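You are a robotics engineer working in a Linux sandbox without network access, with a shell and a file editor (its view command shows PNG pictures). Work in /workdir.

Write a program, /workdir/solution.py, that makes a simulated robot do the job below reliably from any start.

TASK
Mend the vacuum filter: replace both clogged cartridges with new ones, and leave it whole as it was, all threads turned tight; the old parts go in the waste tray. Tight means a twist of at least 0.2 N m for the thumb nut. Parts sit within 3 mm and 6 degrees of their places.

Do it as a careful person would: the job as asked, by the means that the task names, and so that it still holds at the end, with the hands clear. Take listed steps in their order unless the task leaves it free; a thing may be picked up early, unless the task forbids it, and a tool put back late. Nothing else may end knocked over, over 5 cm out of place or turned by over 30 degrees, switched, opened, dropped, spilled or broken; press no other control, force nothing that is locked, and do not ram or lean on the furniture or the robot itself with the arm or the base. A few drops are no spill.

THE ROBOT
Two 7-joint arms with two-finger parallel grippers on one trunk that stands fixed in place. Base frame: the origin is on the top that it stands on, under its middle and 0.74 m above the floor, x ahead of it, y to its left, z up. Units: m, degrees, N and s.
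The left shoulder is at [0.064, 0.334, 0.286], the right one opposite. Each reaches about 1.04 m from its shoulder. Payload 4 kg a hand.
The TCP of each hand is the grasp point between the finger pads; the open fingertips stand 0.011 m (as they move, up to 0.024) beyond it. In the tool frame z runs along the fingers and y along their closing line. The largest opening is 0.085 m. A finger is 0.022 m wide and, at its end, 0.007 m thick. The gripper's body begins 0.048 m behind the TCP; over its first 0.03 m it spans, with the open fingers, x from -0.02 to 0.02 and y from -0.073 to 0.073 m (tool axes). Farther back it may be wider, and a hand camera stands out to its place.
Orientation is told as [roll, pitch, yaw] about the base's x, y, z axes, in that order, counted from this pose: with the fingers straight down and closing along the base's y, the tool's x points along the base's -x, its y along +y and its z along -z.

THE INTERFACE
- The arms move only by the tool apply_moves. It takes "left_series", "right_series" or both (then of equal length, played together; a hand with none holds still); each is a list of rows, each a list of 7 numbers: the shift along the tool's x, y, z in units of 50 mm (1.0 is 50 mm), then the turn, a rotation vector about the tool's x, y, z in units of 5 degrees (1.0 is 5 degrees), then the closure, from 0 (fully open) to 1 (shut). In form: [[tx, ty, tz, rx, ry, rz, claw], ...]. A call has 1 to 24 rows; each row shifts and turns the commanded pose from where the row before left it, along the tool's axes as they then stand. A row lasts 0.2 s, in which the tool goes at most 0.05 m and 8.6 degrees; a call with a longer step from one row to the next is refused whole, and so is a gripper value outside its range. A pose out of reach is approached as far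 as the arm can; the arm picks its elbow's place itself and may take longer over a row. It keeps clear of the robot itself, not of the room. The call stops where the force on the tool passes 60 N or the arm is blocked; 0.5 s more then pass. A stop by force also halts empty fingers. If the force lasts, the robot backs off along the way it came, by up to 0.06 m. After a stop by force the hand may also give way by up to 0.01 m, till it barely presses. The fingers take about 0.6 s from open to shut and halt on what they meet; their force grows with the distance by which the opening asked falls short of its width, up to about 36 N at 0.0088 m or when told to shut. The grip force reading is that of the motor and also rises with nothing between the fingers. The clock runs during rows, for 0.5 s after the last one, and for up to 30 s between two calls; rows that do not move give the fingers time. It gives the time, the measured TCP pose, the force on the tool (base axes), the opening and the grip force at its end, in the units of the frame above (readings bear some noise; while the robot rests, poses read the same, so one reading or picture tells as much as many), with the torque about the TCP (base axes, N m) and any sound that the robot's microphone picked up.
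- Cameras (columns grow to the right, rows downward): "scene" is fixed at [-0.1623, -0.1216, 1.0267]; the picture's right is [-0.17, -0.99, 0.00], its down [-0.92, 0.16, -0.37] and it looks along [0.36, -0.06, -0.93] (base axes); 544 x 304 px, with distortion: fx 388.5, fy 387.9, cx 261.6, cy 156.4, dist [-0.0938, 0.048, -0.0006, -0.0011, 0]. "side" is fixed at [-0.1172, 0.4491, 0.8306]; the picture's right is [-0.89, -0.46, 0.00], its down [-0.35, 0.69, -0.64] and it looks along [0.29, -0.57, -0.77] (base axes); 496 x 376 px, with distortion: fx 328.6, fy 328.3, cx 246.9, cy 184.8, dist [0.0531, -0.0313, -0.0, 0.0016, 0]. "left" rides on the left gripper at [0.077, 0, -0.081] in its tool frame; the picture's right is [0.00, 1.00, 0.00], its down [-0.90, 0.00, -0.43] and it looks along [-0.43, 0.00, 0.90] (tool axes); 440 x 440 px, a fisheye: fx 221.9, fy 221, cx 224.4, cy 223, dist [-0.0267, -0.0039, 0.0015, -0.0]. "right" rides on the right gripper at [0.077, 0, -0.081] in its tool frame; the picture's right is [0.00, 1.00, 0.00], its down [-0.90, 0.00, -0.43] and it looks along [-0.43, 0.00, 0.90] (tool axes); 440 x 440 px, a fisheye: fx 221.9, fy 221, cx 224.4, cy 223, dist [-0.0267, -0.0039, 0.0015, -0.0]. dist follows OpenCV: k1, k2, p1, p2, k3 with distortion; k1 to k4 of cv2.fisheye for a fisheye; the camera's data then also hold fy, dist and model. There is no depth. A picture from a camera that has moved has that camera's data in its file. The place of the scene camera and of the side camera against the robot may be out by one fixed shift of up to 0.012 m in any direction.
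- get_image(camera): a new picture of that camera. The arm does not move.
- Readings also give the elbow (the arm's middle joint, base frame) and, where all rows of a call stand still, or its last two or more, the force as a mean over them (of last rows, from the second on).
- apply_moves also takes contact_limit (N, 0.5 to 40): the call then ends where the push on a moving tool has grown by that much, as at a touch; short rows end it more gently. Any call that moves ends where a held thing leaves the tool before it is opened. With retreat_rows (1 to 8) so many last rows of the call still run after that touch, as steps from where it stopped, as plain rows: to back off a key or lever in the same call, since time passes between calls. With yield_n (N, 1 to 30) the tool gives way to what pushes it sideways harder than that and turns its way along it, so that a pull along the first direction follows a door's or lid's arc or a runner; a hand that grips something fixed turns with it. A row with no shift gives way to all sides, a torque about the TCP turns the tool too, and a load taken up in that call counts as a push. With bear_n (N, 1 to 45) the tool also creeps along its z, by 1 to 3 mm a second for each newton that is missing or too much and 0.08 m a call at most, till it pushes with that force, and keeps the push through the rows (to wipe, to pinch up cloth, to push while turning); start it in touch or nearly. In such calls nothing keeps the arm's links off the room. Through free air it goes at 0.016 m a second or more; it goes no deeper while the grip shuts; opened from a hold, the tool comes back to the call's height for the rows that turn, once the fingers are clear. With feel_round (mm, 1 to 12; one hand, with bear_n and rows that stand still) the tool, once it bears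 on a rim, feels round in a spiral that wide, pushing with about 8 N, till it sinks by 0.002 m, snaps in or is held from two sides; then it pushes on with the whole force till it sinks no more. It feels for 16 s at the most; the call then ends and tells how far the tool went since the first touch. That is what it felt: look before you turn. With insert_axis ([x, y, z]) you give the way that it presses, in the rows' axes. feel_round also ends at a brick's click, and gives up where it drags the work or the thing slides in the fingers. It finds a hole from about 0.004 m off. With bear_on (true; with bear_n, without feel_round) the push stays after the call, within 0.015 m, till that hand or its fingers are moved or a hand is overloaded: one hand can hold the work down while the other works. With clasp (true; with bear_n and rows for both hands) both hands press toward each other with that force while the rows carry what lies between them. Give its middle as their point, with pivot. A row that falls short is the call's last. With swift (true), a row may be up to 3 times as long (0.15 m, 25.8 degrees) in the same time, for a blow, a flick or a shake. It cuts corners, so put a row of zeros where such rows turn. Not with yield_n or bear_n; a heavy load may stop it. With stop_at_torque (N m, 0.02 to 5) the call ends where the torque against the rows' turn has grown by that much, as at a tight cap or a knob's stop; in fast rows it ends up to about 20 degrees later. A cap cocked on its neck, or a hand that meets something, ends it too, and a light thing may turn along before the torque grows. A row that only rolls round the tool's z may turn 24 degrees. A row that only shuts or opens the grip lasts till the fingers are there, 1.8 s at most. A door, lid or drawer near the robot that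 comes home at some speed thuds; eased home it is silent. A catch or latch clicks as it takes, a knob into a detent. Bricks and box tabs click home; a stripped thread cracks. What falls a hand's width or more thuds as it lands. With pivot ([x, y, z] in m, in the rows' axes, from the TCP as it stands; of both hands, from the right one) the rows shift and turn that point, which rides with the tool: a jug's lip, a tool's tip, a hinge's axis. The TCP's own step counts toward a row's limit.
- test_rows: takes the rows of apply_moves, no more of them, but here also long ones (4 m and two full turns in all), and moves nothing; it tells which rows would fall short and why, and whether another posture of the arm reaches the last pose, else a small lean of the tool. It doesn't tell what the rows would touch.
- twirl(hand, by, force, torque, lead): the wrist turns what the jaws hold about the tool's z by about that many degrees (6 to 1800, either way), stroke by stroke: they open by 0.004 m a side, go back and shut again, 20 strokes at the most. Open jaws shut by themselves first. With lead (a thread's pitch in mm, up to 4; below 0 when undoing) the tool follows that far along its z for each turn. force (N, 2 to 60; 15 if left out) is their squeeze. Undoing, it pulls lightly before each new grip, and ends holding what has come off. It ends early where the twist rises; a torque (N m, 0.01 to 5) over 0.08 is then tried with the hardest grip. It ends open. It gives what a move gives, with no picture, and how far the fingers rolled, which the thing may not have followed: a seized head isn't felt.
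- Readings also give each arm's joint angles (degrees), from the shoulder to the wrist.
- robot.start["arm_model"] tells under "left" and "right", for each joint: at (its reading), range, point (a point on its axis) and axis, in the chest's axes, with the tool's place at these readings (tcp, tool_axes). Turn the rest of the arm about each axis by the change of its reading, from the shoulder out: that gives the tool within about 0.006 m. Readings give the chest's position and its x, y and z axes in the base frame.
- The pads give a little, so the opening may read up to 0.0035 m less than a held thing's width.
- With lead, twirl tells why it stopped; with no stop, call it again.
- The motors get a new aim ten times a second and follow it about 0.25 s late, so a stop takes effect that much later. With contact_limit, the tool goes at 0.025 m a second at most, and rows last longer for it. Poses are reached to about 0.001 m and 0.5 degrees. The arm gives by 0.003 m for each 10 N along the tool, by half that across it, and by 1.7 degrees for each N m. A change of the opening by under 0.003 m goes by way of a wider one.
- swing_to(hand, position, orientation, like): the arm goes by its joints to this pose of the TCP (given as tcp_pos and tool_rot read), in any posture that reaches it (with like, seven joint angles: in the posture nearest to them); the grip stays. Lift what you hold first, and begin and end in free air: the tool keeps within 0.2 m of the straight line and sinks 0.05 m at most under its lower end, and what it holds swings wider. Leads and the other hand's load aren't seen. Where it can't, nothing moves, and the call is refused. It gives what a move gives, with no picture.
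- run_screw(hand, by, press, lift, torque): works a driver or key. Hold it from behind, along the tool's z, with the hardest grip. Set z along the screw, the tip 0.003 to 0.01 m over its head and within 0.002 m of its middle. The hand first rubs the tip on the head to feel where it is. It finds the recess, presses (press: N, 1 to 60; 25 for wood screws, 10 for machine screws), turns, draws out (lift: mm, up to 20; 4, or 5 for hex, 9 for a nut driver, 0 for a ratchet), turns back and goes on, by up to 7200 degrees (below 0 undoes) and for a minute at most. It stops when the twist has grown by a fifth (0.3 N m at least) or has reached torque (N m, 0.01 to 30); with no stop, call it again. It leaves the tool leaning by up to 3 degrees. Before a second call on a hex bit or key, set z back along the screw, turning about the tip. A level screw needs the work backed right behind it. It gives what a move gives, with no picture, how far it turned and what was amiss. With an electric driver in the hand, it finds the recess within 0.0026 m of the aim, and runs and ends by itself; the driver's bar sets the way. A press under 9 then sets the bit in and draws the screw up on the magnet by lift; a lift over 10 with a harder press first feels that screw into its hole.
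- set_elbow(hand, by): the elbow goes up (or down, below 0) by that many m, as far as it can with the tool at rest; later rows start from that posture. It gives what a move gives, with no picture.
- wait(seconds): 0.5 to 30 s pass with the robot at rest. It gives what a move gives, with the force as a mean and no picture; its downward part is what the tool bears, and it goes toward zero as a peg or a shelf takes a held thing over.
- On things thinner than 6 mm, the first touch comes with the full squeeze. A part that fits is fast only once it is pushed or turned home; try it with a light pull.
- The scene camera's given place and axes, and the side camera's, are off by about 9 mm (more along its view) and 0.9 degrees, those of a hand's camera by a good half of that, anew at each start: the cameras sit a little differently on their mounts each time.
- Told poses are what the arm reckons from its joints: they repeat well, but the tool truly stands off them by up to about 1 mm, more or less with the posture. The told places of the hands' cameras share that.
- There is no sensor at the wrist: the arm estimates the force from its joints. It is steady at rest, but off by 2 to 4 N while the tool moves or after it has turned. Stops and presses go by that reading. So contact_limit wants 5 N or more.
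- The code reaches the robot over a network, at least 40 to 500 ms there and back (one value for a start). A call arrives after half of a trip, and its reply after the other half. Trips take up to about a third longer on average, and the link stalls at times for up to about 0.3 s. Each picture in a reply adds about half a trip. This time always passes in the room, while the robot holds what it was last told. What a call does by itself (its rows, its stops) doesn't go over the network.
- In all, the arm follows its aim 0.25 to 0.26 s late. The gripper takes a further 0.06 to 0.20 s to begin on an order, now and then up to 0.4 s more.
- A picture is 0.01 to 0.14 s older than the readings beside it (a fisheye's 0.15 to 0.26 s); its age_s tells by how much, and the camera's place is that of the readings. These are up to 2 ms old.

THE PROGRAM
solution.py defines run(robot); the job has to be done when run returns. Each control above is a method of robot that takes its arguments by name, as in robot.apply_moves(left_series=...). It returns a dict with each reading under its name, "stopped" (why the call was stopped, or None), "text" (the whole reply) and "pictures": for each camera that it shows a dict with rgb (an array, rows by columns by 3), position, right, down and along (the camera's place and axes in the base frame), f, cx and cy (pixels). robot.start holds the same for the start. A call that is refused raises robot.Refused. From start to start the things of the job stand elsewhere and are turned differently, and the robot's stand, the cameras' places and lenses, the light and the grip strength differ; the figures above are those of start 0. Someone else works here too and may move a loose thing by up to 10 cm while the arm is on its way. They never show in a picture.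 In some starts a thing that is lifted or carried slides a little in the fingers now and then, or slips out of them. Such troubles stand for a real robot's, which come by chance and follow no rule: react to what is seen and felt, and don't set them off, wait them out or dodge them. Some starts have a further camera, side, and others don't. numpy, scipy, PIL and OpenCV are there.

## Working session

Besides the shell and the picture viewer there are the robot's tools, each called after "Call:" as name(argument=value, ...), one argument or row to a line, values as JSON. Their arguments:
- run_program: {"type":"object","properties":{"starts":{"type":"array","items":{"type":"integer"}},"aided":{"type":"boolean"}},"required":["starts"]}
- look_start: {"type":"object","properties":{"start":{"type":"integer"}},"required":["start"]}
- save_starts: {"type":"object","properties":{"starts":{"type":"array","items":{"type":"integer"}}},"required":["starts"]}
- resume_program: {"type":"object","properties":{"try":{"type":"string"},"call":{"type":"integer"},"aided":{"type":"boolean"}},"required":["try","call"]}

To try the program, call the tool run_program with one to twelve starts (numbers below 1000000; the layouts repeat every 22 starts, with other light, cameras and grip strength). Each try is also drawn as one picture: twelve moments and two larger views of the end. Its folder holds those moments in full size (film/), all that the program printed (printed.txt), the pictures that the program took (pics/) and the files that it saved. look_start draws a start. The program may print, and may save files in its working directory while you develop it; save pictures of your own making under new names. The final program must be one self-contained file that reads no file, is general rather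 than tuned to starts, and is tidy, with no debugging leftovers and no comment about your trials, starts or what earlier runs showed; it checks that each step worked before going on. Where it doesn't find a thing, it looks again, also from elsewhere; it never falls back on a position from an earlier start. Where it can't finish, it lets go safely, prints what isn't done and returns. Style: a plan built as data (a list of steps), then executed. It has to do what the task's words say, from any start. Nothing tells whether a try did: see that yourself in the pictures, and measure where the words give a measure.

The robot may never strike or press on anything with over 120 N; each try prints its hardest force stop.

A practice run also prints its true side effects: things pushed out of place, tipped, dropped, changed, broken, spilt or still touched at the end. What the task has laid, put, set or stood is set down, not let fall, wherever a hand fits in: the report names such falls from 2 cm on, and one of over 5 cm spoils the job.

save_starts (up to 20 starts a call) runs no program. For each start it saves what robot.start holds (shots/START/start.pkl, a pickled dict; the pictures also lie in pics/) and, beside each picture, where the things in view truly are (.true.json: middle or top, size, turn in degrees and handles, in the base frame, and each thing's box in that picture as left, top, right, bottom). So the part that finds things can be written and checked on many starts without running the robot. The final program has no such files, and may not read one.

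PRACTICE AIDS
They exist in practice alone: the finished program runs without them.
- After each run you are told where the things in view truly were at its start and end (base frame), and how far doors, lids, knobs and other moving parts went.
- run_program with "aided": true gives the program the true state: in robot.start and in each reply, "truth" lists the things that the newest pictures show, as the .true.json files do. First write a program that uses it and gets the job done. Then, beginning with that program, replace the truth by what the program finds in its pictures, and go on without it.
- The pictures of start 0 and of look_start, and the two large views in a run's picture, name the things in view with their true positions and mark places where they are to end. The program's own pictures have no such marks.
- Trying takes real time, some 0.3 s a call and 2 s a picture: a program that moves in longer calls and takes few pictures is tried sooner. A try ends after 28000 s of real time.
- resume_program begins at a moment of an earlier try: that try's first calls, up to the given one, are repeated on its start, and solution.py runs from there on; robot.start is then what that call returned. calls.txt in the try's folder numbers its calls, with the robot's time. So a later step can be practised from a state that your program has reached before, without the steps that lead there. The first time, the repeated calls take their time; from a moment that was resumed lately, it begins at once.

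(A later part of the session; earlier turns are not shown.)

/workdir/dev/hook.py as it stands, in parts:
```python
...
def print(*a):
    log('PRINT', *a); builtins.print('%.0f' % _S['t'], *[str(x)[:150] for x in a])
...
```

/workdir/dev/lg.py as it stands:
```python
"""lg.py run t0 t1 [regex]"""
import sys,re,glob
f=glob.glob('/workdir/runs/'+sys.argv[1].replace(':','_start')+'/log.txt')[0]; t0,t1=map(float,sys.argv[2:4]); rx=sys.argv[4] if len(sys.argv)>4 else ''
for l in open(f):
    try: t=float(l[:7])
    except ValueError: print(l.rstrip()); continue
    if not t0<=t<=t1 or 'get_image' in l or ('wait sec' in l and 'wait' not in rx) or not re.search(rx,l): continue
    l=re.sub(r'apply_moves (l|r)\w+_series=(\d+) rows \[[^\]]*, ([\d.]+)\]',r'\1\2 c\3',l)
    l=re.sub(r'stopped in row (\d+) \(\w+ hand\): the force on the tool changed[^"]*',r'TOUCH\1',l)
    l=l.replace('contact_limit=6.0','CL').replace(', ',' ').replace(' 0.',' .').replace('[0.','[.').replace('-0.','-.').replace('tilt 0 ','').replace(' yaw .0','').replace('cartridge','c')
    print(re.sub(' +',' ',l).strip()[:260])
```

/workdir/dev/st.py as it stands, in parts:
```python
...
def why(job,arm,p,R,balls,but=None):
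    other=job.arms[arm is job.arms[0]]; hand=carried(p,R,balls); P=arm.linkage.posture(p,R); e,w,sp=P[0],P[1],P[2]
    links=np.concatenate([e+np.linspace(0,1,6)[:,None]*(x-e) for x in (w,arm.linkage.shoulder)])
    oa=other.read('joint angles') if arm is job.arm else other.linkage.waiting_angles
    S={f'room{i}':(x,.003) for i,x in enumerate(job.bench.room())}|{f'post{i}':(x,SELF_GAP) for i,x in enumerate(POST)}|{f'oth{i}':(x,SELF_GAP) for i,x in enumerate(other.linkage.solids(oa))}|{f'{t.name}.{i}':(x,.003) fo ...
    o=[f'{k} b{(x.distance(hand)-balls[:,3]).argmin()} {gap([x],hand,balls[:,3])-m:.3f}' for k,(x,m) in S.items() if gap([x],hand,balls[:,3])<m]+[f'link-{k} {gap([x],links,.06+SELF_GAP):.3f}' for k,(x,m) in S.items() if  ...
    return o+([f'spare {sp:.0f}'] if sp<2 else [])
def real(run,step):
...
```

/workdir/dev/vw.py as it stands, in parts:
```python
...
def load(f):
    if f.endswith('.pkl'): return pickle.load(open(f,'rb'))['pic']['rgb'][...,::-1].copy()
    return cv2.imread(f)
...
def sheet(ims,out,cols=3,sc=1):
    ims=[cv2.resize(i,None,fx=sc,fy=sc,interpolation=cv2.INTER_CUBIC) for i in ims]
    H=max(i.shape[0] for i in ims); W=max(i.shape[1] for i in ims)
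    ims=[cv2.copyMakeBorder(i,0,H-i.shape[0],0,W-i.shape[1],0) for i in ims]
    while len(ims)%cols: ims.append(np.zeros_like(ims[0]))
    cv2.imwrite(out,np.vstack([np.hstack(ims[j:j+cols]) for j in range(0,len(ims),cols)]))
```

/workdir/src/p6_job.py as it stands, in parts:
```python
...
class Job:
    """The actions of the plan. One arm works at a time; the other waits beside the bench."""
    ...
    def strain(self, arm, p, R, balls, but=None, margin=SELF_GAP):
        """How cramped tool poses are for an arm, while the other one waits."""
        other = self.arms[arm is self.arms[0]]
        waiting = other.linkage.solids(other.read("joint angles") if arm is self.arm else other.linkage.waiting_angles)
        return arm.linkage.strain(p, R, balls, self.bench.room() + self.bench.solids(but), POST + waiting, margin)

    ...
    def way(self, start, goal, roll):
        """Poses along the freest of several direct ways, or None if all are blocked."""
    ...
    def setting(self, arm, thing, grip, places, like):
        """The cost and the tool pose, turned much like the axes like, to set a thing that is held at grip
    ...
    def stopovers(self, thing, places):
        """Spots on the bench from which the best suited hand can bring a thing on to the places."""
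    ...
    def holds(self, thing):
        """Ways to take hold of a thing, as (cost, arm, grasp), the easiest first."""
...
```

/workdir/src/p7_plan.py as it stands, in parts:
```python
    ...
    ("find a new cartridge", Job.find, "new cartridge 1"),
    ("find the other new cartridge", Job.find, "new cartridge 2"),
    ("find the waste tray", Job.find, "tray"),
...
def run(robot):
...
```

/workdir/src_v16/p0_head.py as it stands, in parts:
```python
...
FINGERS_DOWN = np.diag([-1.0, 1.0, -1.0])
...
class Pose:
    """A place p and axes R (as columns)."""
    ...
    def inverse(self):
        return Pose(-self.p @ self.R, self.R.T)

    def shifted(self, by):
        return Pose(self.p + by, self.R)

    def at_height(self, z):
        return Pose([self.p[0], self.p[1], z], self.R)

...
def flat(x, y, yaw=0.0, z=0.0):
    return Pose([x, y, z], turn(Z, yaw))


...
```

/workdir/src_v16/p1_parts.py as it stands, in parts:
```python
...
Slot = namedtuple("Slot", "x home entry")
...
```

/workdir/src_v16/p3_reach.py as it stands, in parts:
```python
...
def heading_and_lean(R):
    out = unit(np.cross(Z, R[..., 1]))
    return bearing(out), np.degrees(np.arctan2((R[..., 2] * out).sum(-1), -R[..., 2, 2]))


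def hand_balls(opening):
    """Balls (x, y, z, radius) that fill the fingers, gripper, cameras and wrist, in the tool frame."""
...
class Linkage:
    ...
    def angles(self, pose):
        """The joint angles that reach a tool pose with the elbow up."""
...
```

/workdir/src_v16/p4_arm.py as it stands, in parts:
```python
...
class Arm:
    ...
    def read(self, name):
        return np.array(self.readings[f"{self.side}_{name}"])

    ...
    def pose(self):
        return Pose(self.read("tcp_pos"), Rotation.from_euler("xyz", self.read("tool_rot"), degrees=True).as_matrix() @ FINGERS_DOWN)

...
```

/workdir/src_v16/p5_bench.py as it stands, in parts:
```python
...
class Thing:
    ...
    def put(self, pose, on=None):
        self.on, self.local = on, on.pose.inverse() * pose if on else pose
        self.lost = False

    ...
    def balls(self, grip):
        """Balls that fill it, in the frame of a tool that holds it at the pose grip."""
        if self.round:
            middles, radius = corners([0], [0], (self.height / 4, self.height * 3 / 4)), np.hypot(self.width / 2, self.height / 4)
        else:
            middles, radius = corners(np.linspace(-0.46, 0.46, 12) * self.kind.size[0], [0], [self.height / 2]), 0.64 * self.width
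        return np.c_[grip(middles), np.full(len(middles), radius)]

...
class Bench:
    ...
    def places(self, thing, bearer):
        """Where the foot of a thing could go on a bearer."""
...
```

Call:
run_program(
  starts=[110,115,117,120],
  aided=true,
)

```text
start 110: the program ran to its end; ended at 2081 s after 1146 calls; force stops 0; side effects: none; picture: runs/025_start110/film.png
truly, at the start (base frame, m): filter manifold middle [0.163, -0.109, 0.058], turned -101.0 degrees; new cartridge middle [-0.025, -0.242, 0.028], turned -100.0 degrees; filter bowl middle [0.171, -0.068, 0.064], turned -101.0 degrees; new cartridge middle [0.023, -0.42, 0.028], turned -100.0 degrees; filter bowl middle [0.154, -0.15, 0.064], turned -101.0 degrees; filter yoke middle [0.163, -0.109, 0.104], turned -101.0 degrees; thumb nut middle [0.181, -0.017, 0.119], turned -101.0 degrees; thumb nut middle [0.144, -0.201, 0.119], turned -101.0 degrees; clogged cartridge middle [0.171, -0.068, 0.063], turned -101.0 degrees; clogged cartridge middle [0.154, -0.15, 0.063], turned -101.0 degrees; waste tray top [0.073, 0.167, 0.004], turned -62.0 degrees; leaflet middle [0.353, -0.171, 0.133], turned -92.0 degrees
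truly, at the end (base frame, m): filter manifold middle [0.162, -0.109, 0.058], turned -102.0 degrees; new cartridge middle [0.153, -0.151, 0.063], turned -162.0 degrees; filter bowl middle [0.171, -0.069, 0.064], turned -57.0 degrees; new cartridge middle [0.171, -0.069, 0.063], turned 154.0 degrees; filter bowl middle [0.153, -0.151, 0.064], turned -116.0 degrees; filter yoke middle [0.162, -0.11, 0.104], turned -102.0 degrees; thumb nut middle [0.182, -0.018, 0.119], turned -40.0 degrees; thumb nut middle [0.142, -0.201, 0.119], turned 16.0 degrees; clogged cartridge middle [0.053, 0.203, 0.032], turned 93.0 degrees; clogged cartridge middle [0.09, 0.131, 0.032], turned -57.0 degrees; waste tray top [0.073, 0.167, 0.004], turned -62.0 degrees; waste tray middle [0.073, 0.167, 0.015], turned -62.0 degrees; leaflet middle [0.353, -0.171, 0.133], turned -92.0 degrees
truly, parts that move: door lever turns from 0 (shut) to 40 (open) degrees: -0 at the start, -0 to -0 on the way, -0 at the end
1954 nut 2 is tight: 0.80 N m
2062 nut 1 is tight: 0.36 N m
2081 The filter is mended. [] 83 views

start 115: the program ran to its end; ended at 1759 s after 1030 calls; force stops 0; side effects: none; picture: runs/025_start115/film.png
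truly, at the start (base frame, m): filter manifold middle [0.178, 0.102, 0.058], turned -81.0 degrees; new cartridge middle [0.158, -0.126, 0.028], turned -70.0 degrees; filter bowl middle [0.171, 0.144, 0.064], turned -81.0 degrees; new cartridge middle [0.199, -0.201, 0.028], turned -76.0 degrees; filter bowl middle [0.185, 0.061, 0.064], turned -81.0 degrees; filter yoke middle [0.178, 0.102, 0.104], turned -81.0 degrees; thumb nut middle [0.162, 0.195, 0.119], turned -81.0 degrees; thumb nut middle [0.193, 0.01, 0.119], turned -81.0 degrees; clogged cartridge middle [0.171, 0.144, 0.063], turned -81.0 degrees; clogged cartridge middle [0.185, 0.061, 0.063], turned -81.0 degrees; waste tray top [0.275, 0.353, 0.004], turned -112.0 degrees; leaflet middle [0.393, 0.017, 0.133], turned -88.0 degrees; door lever middle [0.464, 0.862, 0.281], turned to -0.0 degrees (shut 0.0, open 40.0); waste tray middle [0.275, 0.353, 0.015], turned -112.0 degrees
truly, at the end (base frame, m): filter manifold middle [0.176, 0.101, 0.058], turned -82.0 degrees; new cartridge middle [0.182, 0.06, 0.063], turned -146.0 degrees; filter bowl middle [0.169, 0.143, 0.064], turned -97.0 degrees; new cartridge middle [0.169, 0.142, 0.063], turned -121.0 degrees; filter bowl middle [0.182, 0.059, 0.064], turned -81.0 degrees; filter yoke middle [0.176, 0.1, 0.104], turned -82.0 degrees; thumb nut middle [0.162, 0.194, 0.119], turned -139.0 degrees; thumb nut middle [0.189, 0.008, 0.119], turned 107.0 degrees; clogged cartridge middle [0.289, 0.39, 0.032], turned -142.0 degrees; clogged cartridge middle [0.26, 0.318, 0.032], turned -82.0 degrees; waste tray top [0.275, 0.353, 0.004], turned -112.0 degrees; leaflet middle [0.393, 0.017, 0.133], turned -88.0 degrees
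truly, parts that move: door lever turns from 0 (shut) to 40 (open) degrees: -0 at the start, -0 to -0 on the way, -0 at the end; brown mailer left front ear turns from 90 (shut) to 0 (open) degrees: -0 at the start, -0 to -0 on the way, -0 at the end; brown mailer left lid wing turns from 90 (shut) to 0 (open) degrees: 0 at the start, 0 to 0 on the way, 0 at the end; brown mailer left inner wall turns from 90 (shut) to 0 (open) degrees: 0 at the start, 0 to 0 on the way, 0 at the end; brown mailer left wall top turns from 90 (shut) to 0 (open) degrees: -0 at the start, -0 to -0 on the way, -0 at the end; brown mailer left outer wall turns from 90 (shut) to 0 (open) degrees: -0 at the start, -0 to -0 on the way, -0 at the end; brown mailer left back ear turns from 90 (shut) to 0 (open) degrees: 0 at the start, 0 to 0 on the way, 0 at the end
1658 nut 2 is tight: 0.53 N m
1742 nut 1 is tight: 0.56 N m
1759 The filter is mended. [] 74 views

start 117: the program ran to its end; ended at 550 s after 234 calls; force stops 0; side effects: twin yoke is still touched; picture: runs/025_start117/film.png
truly, at the start (base frame, m): filter manifold middle [0.173, -0.049, 0.058], turned -67.0 degrees; new cartridge middle [0.14, -0.27, 0.028], turned -101.0 degrees; filter bowl middle [0.156, -0.01, 0.064], turned -67.0 degrees; new cartridge middle [0.155, -0.334, 0.028], turned -74.0 degrees; filter bowl middle [0.189, -0.088, 0.064], turned -67.0 degrees; filter yoke middle [0.173, -0.049, 0.104], turned -67.0 degrees; thumb nut middle [0.136, 0.037, 0.119], turned -67.0 degrees; thumb nut middle [0.209, -0.136, 0.119], turned -67.0 degrees; clogged cartridge middle [0.156, -0.01, 0.063], turned -67.0 degrees; clogged cartridge middle [0.189, -0.088, 0.063], turned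 -67.0 degrees; waste tray top [0.217, 0.232, 0.004], turned -84.0 degrees; leaflet middle [0.41, -0.049, 0.133], turned -89.0 degrees; waste tray middle [0.217, 0.232, 0.015], turned -84.0 degrees
truly, at the end (base frame, m): filter manifold middle [0.173, -0.048, 0.058], turned -68.0 degrees; new cartridge middle [0.14, -0.27, 0.028], turned -101.0 degrees; filter bowl middle [0.157, -0.009, 0.064], turned -68.0 degrees; new cartridge middle [0.155, -0.334, 0.028], turned -74.0 degrees; filter bowl middle [0.189, -0.086, 0.064], turned -68.0 degrees; filter yoke middle [0.173, -0.048, 0.177], turned -68.0 degrees; thumb nut middle [0.067, 0.112, 0.009], turned -126.0 degrees; thumb nut middle [0.036, -0.113, 0.009], turned -127.0 degrees; clogged cartridge middle [0.157, -0.009, 0.063], turned -68.0 degrees; clogged cartridge middle [0.189, -0.086, 0.063], turned -68.0 degrees; waste tray top [0.217, 0.232, 0.004], turned -84.0 degrees; leaflet middle [0.41, -0.049, 0.133], turned -89.0 degrees; waste tray middle [0.217, 0.232, 0.015], turned -84.0 degrees
truly, parts that move: door lever turns from 0 (shut) to 40 (open) degrees: -0 at the start, -0 to -0 on the way, -0 at the end
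550 lift off the yoke: the right hand has no free way
550 lift off the yoke: the right hand has no free way
550 lift off the yoke: the right hand has no free way
550 lift off the yoke: the right hand has no free way
550 lift off the yoke: the right hand has no free way
550 lift off the yoke: the right hand has no free way
550 lift off the yoke: the right hand has no free way
550 lift off the yoke: the right hand has no free way
550 lift off the yoke: the right hand has no free way
550 lift off the yoke: the right hand has no free way
550 lift off the yoke: the right hand has no free way
550 lift off the yoke: the right hand has no free way
550 letting go: the right hand has no free way
550 letting go: the right hand has no free way
550 letting go: the right hand has no free way
550 NOT DONE from lift off the yoke

start 120: the program ran to its end; ended at 2103 s after 993 calls; force stops 0; side effects: none; picture: runs/025_start120/film.png
truly, at the start (base frame, m): filter manifold middle [0.169, -0.023, 0.058], turned -92.0 degrees; new cartridge middle [0.019, -0.214, 0.028], turned -77.0 degrees; filter bowl middle [0.171, 0.019, 0.064], turned -92.0 degrees; new cartridge middle [-0.005, -0.139, 0.028], turned -84.0 degrees; filter bowl middle [0.167, -0.065, 0.064], turned -92.0 degrees; filter yoke middle [0.169, -0.023, 0.104], turned -92.0 degrees; thumb nut middle [0.173, 0.07, 0.119], turned -92.0 degrees; thumb nut middle [0.166, -0.117, 0.119], turned -92.0 degrees; clogged cartridge middle [0.171, 0.019, 0.063], turned -92.0 degrees; clogged cartridge middle [0.167, -0.065, 0.063], turned -92.0 degrees; waste tray top [0.314, 0.303, 0.004], turned -100.0 degrees; leaflet middle [0.355, -0.048, 0.133], turned -96.0 degrees; waste tray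 middle [0.314, 0.303, 0.015], turned -100.0 degrees
truly, at the end (base frame, m): filter manifold middle [0.166, -0.025, 0.058], turned -92.0 degrees; new cartridge middle [0.165, -0.067, 0.063], turned -136.0 degrees; filter bowl middle [0.168, 0.017, 0.064], turned -92.0 degrees; new cartridge middle [0.168, 0.016, 0.063], turned -72.0 degrees; filter bowl middle [0.165, -0.067, 0.064], turned -64.0 degrees; filter yoke middle [0.167, -0.026, 0.104], turned -92.0 degrees; thumb nut middle [0.17, 0.069, 0.119], turned -23.0 degrees; thumb nut middle [0.163, -0.119, 0.119], turned 137.0 degrees; clogged cartridge middle [0.321, 0.343, 0.032], turned -153.0 degrees; clogged cartridge middle [0.309, 0.268, 0.032], turned -78.0 degrees; waste tray top [0.314, 0.303, 0.004], turned -100.0 degrees; leaflet middle [0.355, -0.048, 0.133], turned -96.0 degrees
truly, parts that move: door lever turns from 0 (shut) to 40 (open) degrees: -0 at the start, -0 to -0 on the way, -0 at the end; brown mailer left inner wall turns from 90 (shut) to 0 (open) degrees: 0 at the start, 0 to 0 on the way, 0 at the end; brown mailer left wall top turns from 90 (shut) to 0 (open) degrees: -0 at the start, -0 to -0 on the way, -0 at the end
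1305 put the yoke back: yoke slipped out of the fingers
1972 nut 2 is tight: 0.56 N m
2083 nut 1 is tight: 0.59 N m
2102 The filter is mended. [] 81 views
```

```bash
cd /workdir/dev; python3 lg.py 025:117 505 560 | tail -32 | cut -c1-200; cat vw.py; cat st.py; cat ../runs/023_start115/pics/$(ls ../runs/023_start115/pics | grep json | tail -1); python3 - <<'E'
import json,glob,numpy as np
for r in ('115',):
  for f in sorted(glob.glob(f'/workdir/runs/023_start{r}/pics/*.json')):
    d=json.load(open(f))
    if 'position' not in d or 'scene' in f or 'side' in f: continue
    rt,dn,al=(np.array(d[k]) for k in ('right','down','along'))
    x=-.9*dn-.43*al; z=-.43*dn+.9*al
    p=np.array(d['position'])-.077*x+.081*z
    print(f.split('/')[-1][:-5],p.round(2),end='; ')
E
```

```text
538.4 #224 r1 c0.41 -> [.1734 -.0498 .1557] [.1 .1 -67.5] [-.3 .0 -.4] [-.11 .27 .09] .0496
539.3 #225 r1 c0.41 -> [.1736 -.0498 .1543] [.0 .0 -67.5] [-.4 .1 -.5] [-.12 .05 -.27] .0496
540.2 #226 r1 c0.41 -> [.1737 -.0497 .1545] [.0 .1 -67.0] [-.2 .2 -.9] [.05 .22 -.17] .0496
541.4 VIEW 18 right
541.4 measure manifold match .88 seen .95 d .1 at [ .1738 -.0495 .058 ] ERR [ .8 -1.5 -. ] yaw .7 ttilt 0
541.4 measure leaflet match .60 seen .29 d 8.2 at [ .4129 -.0519 .1325] ERR [ 2.9 -2.9 -.5] yaw .9 ttilt 0
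541.4 measure tray match .43 seen .30 d 2.9 at [.2119 .2303 .015 ] ERR [-5.1 -1.7 . ] yaw .3 ttilt 0
541.4 measure nut 1 match 1.00 seen 1.00 d 3.2 at [ .0362 -.1157 .009 ] ERR [ .2 -2.7 . ] ttilt 0
541.4 measure nut 2 match .95 seen 1.00 d 1.2 at [.0664 .1102 .009 ] ERR [-.6 -1.8 . ] ttilt 0
541.4 measure manifold match .88 seen .95 d .1 at [ .1738 -.0495 .058 ] ERR [ .8 -1.5 -. ] yaw .7 ttilt 0
542.8 #229 r1 c0.41 -> [.1739 -.0486 .1554] [.0 .1 -67.0] [-.2 .6 -1.8] [.0 .16 .05] .0496
543.7 #230 r1 c0.41 -> [.1736 -.0498 .1553] [.0 .0 -67.5] [-.3 1.1 -1.6] [.1 .2 -.05] .0496
546.0 #231 r8 c0.41 CL -> [.1738 -.0493 .1259] [.0 .0 -67.5] [.2 -1.1 2.4] [.07 -.21 -.11] .0496
547.0 #232 r1 c0.41 -> [.1738 -.0493 .1258] [.0 .0 -67.5] [.3 -1.0 2.3] [-.02 -.12 .14] .0496
548.5 #233 r2 c1.0 -> [.1739 -.0491 .1259] [.1 .1 -67.3] [.1 -1.8 4.4] [.06 -.18 -.07] .0279
550.2 #234 r5 c1.0 -> [.1737 -.0498 .1993] [.1 .1 -67.3] [.1 -1.4 -1.5] [.11 -.09 .0] .0279
550.2 PRINT lift off the yoke: the right hand has no free way
550.2 PRINT lift off the yoke: the right hand has no free way
550.2 PRINT lift off the yoke: the right hand has no free way
550.2 PRINT lift off the yoke: the right hand has no free way
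550.2 PRINT lift off the yoke: the right hand has no free way
550.2 PRINT lift off the yoke: the right hand has no free way
550.2 PRINT lift off the yoke: the right hand has no free way
550.2 PRINT lift off the yoke: the right hand has no free way
550.2 PRINT lift off the yoke: the right hand has no free way
550.2 PRINT lift off the yoke: the right hand has no free way
550.2 PRINT lift off the yoke: the right hand has no free way
550.2 PRINT lift off the yoke: the right hand has no free way
550.2 PRINT letting go: the right hand has no free way
550.2 PRINT letting go: the right hand has no free way
550.2 PRINT letting go: the right hand has no free way
550.2 PRINT NOT DONE from lift off the yoke
import cv2,numpy as np,pickle,sys
def load(f):
    if f.endswith('.pkl'): return pickle.load(open(f,'rb'))['pic']['rgb'][...,::-1].copy()
    return cv2.imread(f)
def wb(im):
    x=im.astype(float); m=x.sum(2)>30
    return np.clip(x/np.percentile(x[m],97,axis=0),0,1).__pow__(0.7).__mul__(255).astype(np.uint8)
def sheet(ims,out,cols=3,sc=1):
    ims=[cv2.resize(i,None,fx=sc,fy=sc,interpolation=cv2.INTER_CUBIC) for i in ims]
    H=max(i.shape[0] for i in ims); W=max(i.shape[1] for i in ims)
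    ims=[cv2.copyMakeBorder(i,0,H-i.shape[0],0,W-i.shape[1],0) for i in ims]
    while len(ims)%cols: ims.append(np.zeros_like(ims[0]))
    cv2.imwrite(out,np.vstack([np.hstack(ims[j:j+cols]) for j in range(0,len(ims),cols)]))
from fake import *
def why(job,arm,p,R,balls,but=None):
    other=job.arms[arm is job.arms[0]]; hand=carried(p,R,balls); P=arm.linkage.posture(p,R); e,w,sp=P[0],P[1],P[2]
    links=np.concatenate([e+np.linspace(0,1,6)[:,None]*(x-e) for x in (w,arm.linkage.shoulder)])
    oa=other.read('joint angles') if arm is job.arm else other.linkage.waiting_angles
    S={f'room{i}':(x,.003) for i,x in enumerate(job.bench.room())}|{f'post{i}':(x,SELF_GAP) for i,x in enumerate(POST)}|{f'oth{i}':(x,SELF_GAP) for i,x in enumerate(other.linkage.solids(oa))}|{f'{t.name}.{i}':(x,.003) for t in job.bench.others(but) for i,x in enumerate(t.solids())}|{'col':(arm.linkage.column(),SELF_GAP)}
    o=[f'{k} b{(x.distance(hand)-balls[:,3]).argmin()} {gap([x],hand,balls[:,3])-m:.3f}' for k,(x,m) in S.items() if gap([x],hand,balls[:,3])<m]+[f'link-{k} {gap([x],links,.06+SELF_GAP):.3f}' for k,(x,m) in S.items() if gap([x],links,.06+SELF_GAP)<0 and k!='col']
    return o+([f'spare {sp:.0f}'] if sp<2 else [])
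def real(run,step):
    d=pickle.load(open('/workdir/runs/%s/state%02d.dat'%(run.replace(':','_start'),step),'rb'))
    class R: start={**d['readings'],'arm_model':d['arm_model']}
    job=Job(R); st=d['state']; obj = {**job.bench.things, **{a.side: a for a in job.arms}, None: None}
    for n, x in st['things'].items():
        t = obj[n]; t.on = obj[x['on']]; t.local = x['local'] and Pose(*x['local']); vars(t).update(x['flags']); t.slot = x['slot'] and Slot(*x['slot'])
    for a in job.arms: a.claw, a.mount, l = st['arms'][a.side]; a.load = obj[l]
    job.arm = obj[st['arm']]; job.bench.wall = st['wall']; return job
{"position": [0.1295, -0.1884, 0.4218], "right": [-0.706, 0.7082, 0.0016], "down": [0.6387, 0.6357, 0.4335], "along": [0.306, 0.3071, -0.9012], "f": 221.9, "cx": 224.4, "cy": 223.0, "fy": 221.0, "dist": [-0.0267, -0.0039, 0.0015, -0.0], "model": "fisheye", "age_s": 0.215}000_left [0.46 0.55 0.35]; 000_right [0.45 0.08 0.32]; 014_right [0.26 0.02 0.34]; 019_right [0.21 0.11 0.2 ]; 024_right [0.17 0.08 0.26]; 029_right [0.16 0.12 0.2 ]; 049_left [0.21 0.11 0.2 ]; 054_left [0.16 0.13 0.26]; 059_left [0.15 0.08 0.2 ]; 065_left [0.19 0.01 0.2 ]; 072_left [0.19 0.01 0.17]; 143_left [ 0.39 -0.26  0.2 ]; 152_left [ 0.39 -0.26  0.09]; 175_right [0.16 0.19 0.2 ]; 180_right [0.16 0.19 0.17]; 271_right [0.05 0.13 0.2 ]; 279_right [0.05 0.13 0.09]; 296_left [0.18 0.1  0.2 ]; 299_left [0.18 0.1  0.16]; 308_left [ 0.32 -0.3   0.2 ]; 316_left [ 0.32 -0.3   0.08]; 324_left [0.19 0.06 0.2 ]; 327_left [0.19 0.06 0.15]; 342_left [ 0.02 -0.13  0.2 ]; 351_left [ 0.02 -0.13  0.14]; 370_right [0.17 0.14 0.2 ]; 373_right [0.17 0.14 0.14]; 386_right [0.05 0.21 0.2 ]; 395_right [0.05 0.21 0.14]; 401_right [0.18 0.06 0.2 ]; 404_right [0.18 0.06 0.14]; 418_right [0.26 0.31 0.2 ]; 426_right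 [0.26 0.31 0.13]; 432_right [0.17 0.14 0.2 ]; 438_right [0.17 0.14 0.14]; 453_right [0.29 0.39 0.2 ]; 461_right [0.29 0.39 0.13]; 481_left [ 0.16 -0.12  0.2 ]; 487_left [ 0.16 -0.13  0.1 ]; 493_left [ 0.21 -0.14  0.2 ]; 499_left [ 0.21 -0.13  0.1 ]; 508_left [0.18 0.06 0.2 ]; 514_left [0.19 0.06 0.12]; 530_left [ 0.2 -0.2  0.2]; 535_left [ 0.2 -0.2  0.1]; 545_left [ 0.24 -0.06  0.2 ]; 553_left [ 0.24 -0.06  0.13]; 570_right [ 0.24 -0.06  0.2 ]; 576_right [ 0.24 -0.06  0.1 ]; 590_right [0.17 0.14 0.2 ]; 596_right [0.17 0.14 0.12]; 626_left [ 0.02 -0.13  0.2 ]; 629_left [ 0.02 -0.13  0.11]; 645_left [0.18 0.06 0.2 ]; 648_left [0.19 0.06 0.16]; 677_right [0.05 0.21 0.2 ]; 681_right [0.05 0.21 0.11]; 693_right [0.17 0.14 0.2 ]; 699_right [0.17 0.14 0.16]; 729_left [ 0.39 -0.26  0.2 ]; 735_left [ 0.39 -0.26  0.06]; 749_left [ 0.23 -0.13  0.2 ]; 757_left [ 0.23 -0.13  0.09]; 772_left [ 0.18 -0.13  0.34]; 786_left [ 0.18 -0.13  0.34]; 799_left [ 0.18 -0.13  0.34]; 813_left [ 0.18 -0.13  0.34]; 826_left [ 0.18 -0.13  0.34]; 840_left [ 0.18 -0.13  0.34]; 853_left [ 0.18 -0.13  0.34]; 867_left [ 0.18 -0.13  0.34]; 880_left [ 0.18 -0.13  0.34]; 
```

```bash
cd /workdir/dev; cat >> st.py <<'E'
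def realv(run,n):
    """the job as it was at view n"""
    r='/workdir/runs/%s/'%run.replace(':','_start'); d=pickle.load(open(r+'v%03d.pkl'%n,'rb')); d0=pickle.load(open(sorted(glob.glob(r+'state*.dat'))[0],'rb'))
    class R: start={**d['st'],'arm_model':d0['arm_model']}
    job=Job(R); st=d['state']; obj = {**job.bench.things, **{a.side: a for a in job.arms}, None: None}
    for n, x in st['things'].items():
        t = obj[n]; t.on = obj[x['on']]; t.local = x['local'] and Pose(*x['local']); vars(t).update(x['flags']); t.slot = x['slot'] and Slot(*x['slot'])
    for a in job.arms: a.claw, a.mount, l = st['arms'][a.side]; a.load = obj[l]
    job.arm = obj[st['arm']]; job.bench.wall = st['wall']; return job
def setpose(arm,P):
    arm.readings[arm.side+'_tcp_pos']=P.p; arm.readings[arm.side+'_tool_rot']=Rotation.from_matrix(P.R@FINGERS_DOWN).as_euler('xyz',degrees=True); arm.readings[arm.side+'_joint angles']=arm.linkage.angles(P)
E
cat > /tmp/d1.py <<'E'
import sys; sys.path.insert(0,'/workdir/dev')
from st import *
job=realv('025:117',18); arm=job.arm; y=job.bench.things['yoke']; K=arm.linkage
print(K.upper,K.fore,K.hand,K.limits,job.bench.wall)
setpose(arm,arm.pose.at_height(.1259)); y.put(y.pose,arm); arm.load=y; setpose(arm,arm.pose.at_height(.1993))
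pl=job.bench.places(y,None); c,g=job.setting(arm,y,y.local,pl,arm.pose.R); print(c,ps(g),ps(arm.pose),arm.read('joint angles'))
g=g.at_height(.2); balls=np.vstack([hand_balls(y.width),y.balls(y.local)])
print(why(job,arm,g.p,g.R,balls),why(job,arm,arm.pose.p,arm.pose.R,balls))
for det in itertools.product((0.26, 0.21, 0.31, 0.38), (0, 0.12), (1, 0.4, 2.5)):
    p,R=K.way(arm.pose,g,arm.read('joint angles')[6],*det); s=job.strain(arm,p,R,balls,margin=0); i=s.argmax()
    print(det,i,s.max().round(1),why(job,arm,p[i],R[i],balls))
E
python3 /tmp/d1.py
```

```text
0.4207933578373118 0.3144191629020089 0.30950025848131374 [175. 126. 175. 145. 175. 117. 175.] 0.5114994061540807
2.3727344332003324 (0.3881 0.2719 0.0279 yaw 143.00 tilt 180.0) (0.1737 -0.0497 0.1993 yaw 113.00 tilt 180.0) [ 67.9454   7.551    0.     120.6037  -0.      51.8453  45.0546]
[] []
(0.26, 0, 1) 26 203.3 ['leaflet.1 b31 -0.025']
(0.26, 0, 0.4) 25 199.4 ['leaflet.1 b31 -0.024']
(0.26, 0, 2.5) 27 200.5 ['leaflet.1 b31 -0.024']
(0.26, 0.12, 1) 29 136.6 ['leaflet.1 b32 -0.009']
(0.26, 0.12, 0.4) 29 128.8 ['leaflet.1 b32 -0.007']
(0.26, 0.12, 2.5) 29 140.9 ['leaflet.1 b32 -0.010']
(0.21, 0, 1) 26 203.3 ['leaflet.1 b31 -0.025']
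(0.21, 0, 0.4) 25 199.4 ['leaflet.1 b31 -0.024']
(0.21, 0, 2.5) 27 200.5 ['leaflet.1 b31 -0.024']
(0.21, 0.12, 1) 29 136.6 ['leaflet.1 b32 -0.009']
(0.21, 0.12, 0.4) 29 128.8 ['leaflet.1 b32 -0.007']
(0.21, 0.12, 2.5) 29 140.9 ['leaflet.1 b32 -0.010']
(0.31, 0, 1) 26 203.4 ['leaflet.1 b31 -0.025']
(0.31, 0, 0.4) 25 199.4 ['leaflet.1 b31 -0.024']
(0.31, 0, 2.5) 27 200.5 ['leaflet.1 b31 -0.024']
(0.31, 0.12, 1) 29 136.6 ['leaflet.1 b32 -0.009']
(0.31, 0.12, 0.4) 29 128.8 ['leaflet.1 b32 -0.007']
(0.31, 0.12, 2.5) 29 140.9 ['leaflet.1 b32 -0.010']
(0.38, 0, 1) 26 206.8 ['leaflet.1 b31 -0.026']
(0.38, 0, 0.4) 24 199.4 ['leaflet.1 b32 -0.024']
(0.38, 0, 2.5) 27 203.4 ['leaflet.1 b31 -0.025']
(0.38, 0.12, 1) 29 138.3 ['leaflet.1 b32 -0.009']
(0.38, 0.12, 0.4) 29 131.0 ['leaflet.1 b32 -0.007']
(0.38, 0.12, 2.5) 29 140.7 ['leaflet.1 b32 -0.010']
```

```bash
cd /workdir/dev; python3 lg.py 025:110 0 2000 'STEP|DETECT' | cut -c1-150 | head -30; cat > /tmp/d2.py <<'E'
import sys; sys.path.insert(0,'/workdir/dev')
from st import *
job=real('025:110',16); arm=job.arms[0]; t=job.bench.things['new cartridge 2']; K=arm.linkage
print(job.arm.side,t.middle)
P0=flat(.023,-.42)
for dx,dy in itertools.product((-.01,0,.01),(-.01,0,.01)):
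    t.put(P0.shifted([dx,dy,0])); o=''
    for gape in (.06,.049):
        t.gape=gape; H=job.holds(t); o+=' | '+' '.join('%.1f %s %s'%(c,a.side[0],np.round(heading_and_lean(g.R))) for c,a,g in H[:3])+str(why(job,H[0][1],H[0][2].p,H[0][2].R,hand_balls(gape),t))
    print(dx,dy,o)
E
python3 /tmp/d2.py;  python3 - <<'E'
import json,glob,numpy as np
for r in ('110','120'):
  for f in sorted(glob.glob(f'/workdir/runs/023_start{r}/pics/*.json'),key=lambda f:int(f.split('/')[-1].split('_')[0]))[-26:]:
    d=json.load(open(f))
    if 'position' not in d or 'scene' in f or 'side' in f: continue
    rt,dn,al=(np.array(d[k]) for k in ('right','down','along'))
    x=-.9*dn-.43*al; z=-.43*dn+.9*al
    p=np.array(d['position'])-.077*x+.081*z
    print(f.split('/')[-1][:-5],p.round(2),end='; ')
  print()
E
```

```text
.0 STEP 0 draw the hands in calls 0
20.4 STEP 1 find the filter calls 10
46.3 DETECT manifold True at [ .1634 -.1174 .058 ] ERR [ .4 -8.4 -. ] yaw -.3 ttilt 0
46.3 STEP 2 find the leaflet calls 23
46.3 DETECT leaflet True at [ .3516 -.1782 .1325] ERR [-1.4 -7.2 -.5] yaw .3 ttilt 0
46.3 STEP 3 check the right hand's camera calls 23
86.1 STEP 4 find a new c calls 35
86.1 DETECT new c 1 True at [-.023 -.2405 .028 ] ERR [2. 1.5 . ] ttilt 0
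86.1 STEP 5 find the other new c calls 35
86.1 DETECT new c 2 False
104.6 DETECT new c 2 True at [ .0238 -.4219 .028 ] ERR [ .8 -1.9 . ] ttilt 0
104.6 STEP 6 find the waste tray calls 41
104.6 DETECT tray True at [.0719 .1653 .015 ] tilt 0
104.6 STEP 7 check the left hand's camera calls 41
148.8 STEP 8 unscrew the first thumb nut calls 60
392.9 STEP 9 unscrew the second thumb nut calls 194
611.4 STEP 10 lift off the yoke calls 291
652.0 STEP 11 lift off the first bowl calls 319
700.8 STEP 12 lift off the second bowl calls 351
750.2 STEP 13 put the first clogged c in the tray calls 383
795.9 STEP 14 put the second clogged c in the tray calls 413
846.6 STEP 15 fit the first new c calls 444
991.9 STEP 16 fit the second new c calls 531
1156.0 STEP 17 put the first bowl back calls 628
1228.4 DETECT bowl 1 False
1228.4 DETECT bowl 1 False
1317.7 STEP 18 put the second bowl back calls 722
1381.5 DETECT tray False
1406.9 STEP 19 put the yoke back calls 773
1458.0 STEP 20 screw the first thumb nut on calls 809
left [ 0.0238 -0.4219  0.028 ]
-0.01 -0.01  | 2.9 r [-120.  -40.] 2.9 r [-120.  -30.] 3.5 r [-75. -50.][] | 2.9 r [-120.  -40.] 2.9 r [-120.  -30.] 3.5 r [-75. -50.][]
-0.01 0  | 2.9 r [-120.  -40.] 3.1 r [-120.  -30.] 3.5 r [-105.  -50.][] | 2.9 r [-120.  -40.] 3.1 r [-120.  -30.] 3.5 r [-105.  -50.][]
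-0.01 0.01  | 3.0 r [-120.  -40.] 3.3 r [-120.  -30.] 3.5 r [-120.  -50.][] | 3.0 r [-120.  -40.] 3.3 r [-120.  -30.] 3.5 r [-120.  -50.][]
0 -0.01  | 2.9 r [-105.  -40.] 3.0 r [-105.  -30.] 3.5 r [-135.  -50.][] | 2.9 r [-105.  -40.] 3.0 r [-105.  -30.] 3.5 r [-135.  -50.][]
0 0  | 3.0 r [-105.  -40.] 3.2 r [-105.  -30.] 3.5 r [-105.  -50.][] | 3.0 r [-105.  -40.] 3.2 r [-105.  -30.] 3.5 r [-105.  -50.][]
0 0.01  | 3.1 r [-120.  -40.] 3.5 r [-120.  -50.] 107.4 r [-120.  -30.][] | 3.1 r [-120.  -40.] 3.5 r [-120.  -50.] 107.5 r [-120.  -30.][]
0.01 -0.01  | 2.9 r [-105.  -40.] 3.0 r [-105.  -30.] 3.5 r [-135.  -50.][] | 2.9 r [-105.  -40.] 3.1 r [-105.  -30.] 3.5 r [-135.  -50.][]
0.01 0  | 3.0 r [-105.  -40.] 3.2 r [-105.  -30.] 3.5 r [-105.  -50.][] | 3.0 r [-105.  -40.] 3.3 r [-105.  -30.] 3.5 r [-105.  -50.][]
0.01 0.01  | 3.1 r [-105.  -40.] 3.5 r [-105.  -50.] 111.9 r [-105.  -30.][] | 3.1 r [-105.  -40.] 3.5 r [-105.  -50.] 111.9 r [-105.  -30.][]
351_right [0.26 0.19 0.2 ]; 359_right [0.26 0.19 0.08]; 381_left [ 0.15 -0.15  0.2 ]; 386_left [ 0.15 -0.15  0.14]; 397_left [ 0.18 -0.3   0.2 ]; 406_left [ 0.18 -0.3   0.14]; 413_left [ 0.17 -0.07  0.2 ]; 419_left [ 0.17 -0.07  0.14]; 431_left [0.36 0.26 0.2 ]; 440_left [0.36 0.26 0.14]; 448_left [ 0.16 -0.15  0.2 ]; 454_left [ 0.16 -0.15  0.14]; 465_left [0.1  0.12 0.2 ]; 473_left [0.09 0.12 0.13]; 489_right [ 0.17 -0.07  0.2 ]; 495_right [ 0.17 -0.07  0.13]; 506_right [0.06 0.2  0.2 ]; 515_right [0.06 0.19 0.13]; 538_left [-0.02 -0.24  0.2 ]; 544_left [-0.03 -0.24  0.1 ]; 553_left [ 0.02 -0.19  0.2 ]; 561_left [ 0.02 -0.19  0.13]; 566_left [ 0.02 -0.19  0.2 ]; 572_left [ 0.02 -0.19  0.1 ]; 589_left [ 0.15 -0.15  0.2 ]; 595_left [ 0.16 -0.15  0.12]; 
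800_right [0.13 0.16 0.2 ]; 806_right [0.13 0.16 0.06]; 820_right [0.17 0.07 0.2 ]; 824_right [0.17 0.07 0.18]; 839_right [0.16 0.06 0.34]; 854_right [0.16 0.06 0.34]; 858_right [0.15 0.12 0.2 ]; 864_right [0.15 0.12 0.06]; 877_right [0.2  0.18 0.2 ]; 885_right [0.2  0.18 0.09]; 895_right [0.19 0.18 0.2 ]; 899_right [0.19 0.18 0.06]; 914_right [ 0.21 -0.34  0.2 ]; 922_right [ 0.21 -0.34  0.1 ]; 938_left [ 0.21 -0.32  0.2 ]; 942_left [ 0.21 -0.31  0.2 ]; 948_left [ 0.21 -0.31  0.07]; 953_left [ 0.21 -0.32  0.2 ]; 958_left [ 0.21 -0.31  0.2 ]; 962_left [ 0.21 -0.31  0.07]; 967_left [ 0.21 -0.32  0.2 ]; 971_left [ 0.21 -0.31  0.2 ]; 974_left [ 0.21 -0.31  0.07]; 979_left [ 0.21 -0.32  0.2 ]; 983_left [ 0.21 -0.31  0.2 ]; 987_left [ 0.21 -0.31  0.07]; 
```

```bash
cd /workdir/dev; cat > /tmp/d3.py <<'E'
import sys; sys.path.insert(0,'/workdir/dev')
from st import *
job=real('025:115',19); t=job.bench.things['yoke']; B=job.bench
print(job.arm.side,B.wall)
B.things['nut 1'].put(flat(.228,-.129)); B.things['nut 2'].put(flat(.052,.128))
job.arm=job.arms[1]; setpose(job.arms[0],job.arms[0].linkage.waiting_pose)
for P in (flat(.324,-.304,-19),flat(.327,-.31,-19),flat(.327,-.327,-19)):
    t.put(P); H=job.holds(t)
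    for c,a,g in H: print('%.1f'%c,a.side,np.round(heading_and_lean(g.R)),[why(job,a,g.at_height(z).p,g.R,hand_balls(t.gape),t) for z in (g.p[2],.2)], job.setting(a,t,g.inverse()*t.pose,B.places(t,B.manifold),g.R)[0], job.setting(a,t,g.inverse()*t.pose,job.stopovers(t,B.places(t,B.manifold)),g.R)[0])
E
python3 /tmp/d3.py; python3 - <<'E'
import sys; sys.path.insert(0,'/workdir/dev')
from vw import *
fs=['023_start115/pics/%s.png'%x for x in ('308_left','316_left','772_left')]+['023_start120/pics/%s.png'%x for x in ('864_right','885_right','899_right','922_right','942_left','948_left')]
sheet([load('/workdir/runs/'+f)[::-1,::-1] for f in fs],'/workdir/v/a.png',3)
E
```

```text
right 0.4978886212524632
0.9 left [161.   0.] [[], []] 225.2928761322949 102.50540782908875
1.0 left [-19.   0.] [[], []] 0.8496785206335452 103.00540782908591
156.4 right [-19.   0.] [['spare -6'], []] 1.4244554139200118 103.45096970534513
156.4 right [161.   0.] [['spare -6'], []] 0.6195221015022954 102.91905137048153
130.1 left [161.   0.] [[], ['spare -2']] 225.2928761322949 102.50634910655475
130.2 left [-19.   0.] [[], ['spare -2']] 0.8496785206335452 103.0063491065519
153.9 right [-19.   0.] [['spare -6'], []] 1.4244554139200118 103.44266994272093
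153.9 right [161.   0.] [['spare -6'], []] 0.6195221015022954 102.91454206017532
154.7 right [-19.   0.] [['spare -6'], []] 1.4244554139200118 103.4520547525795
154.7 right [161.   0.] [['spare -6'], ['spare -0']] 0.6195221015022954 102.93323858135355
238.9 left [161.   0.] [[], ['spare -18']] 225.2928761322949 102.53714741362936
239.0 left [-19.   0.] [[], ['spare -18']] 0.8496785206335452 103.0371474136265
```

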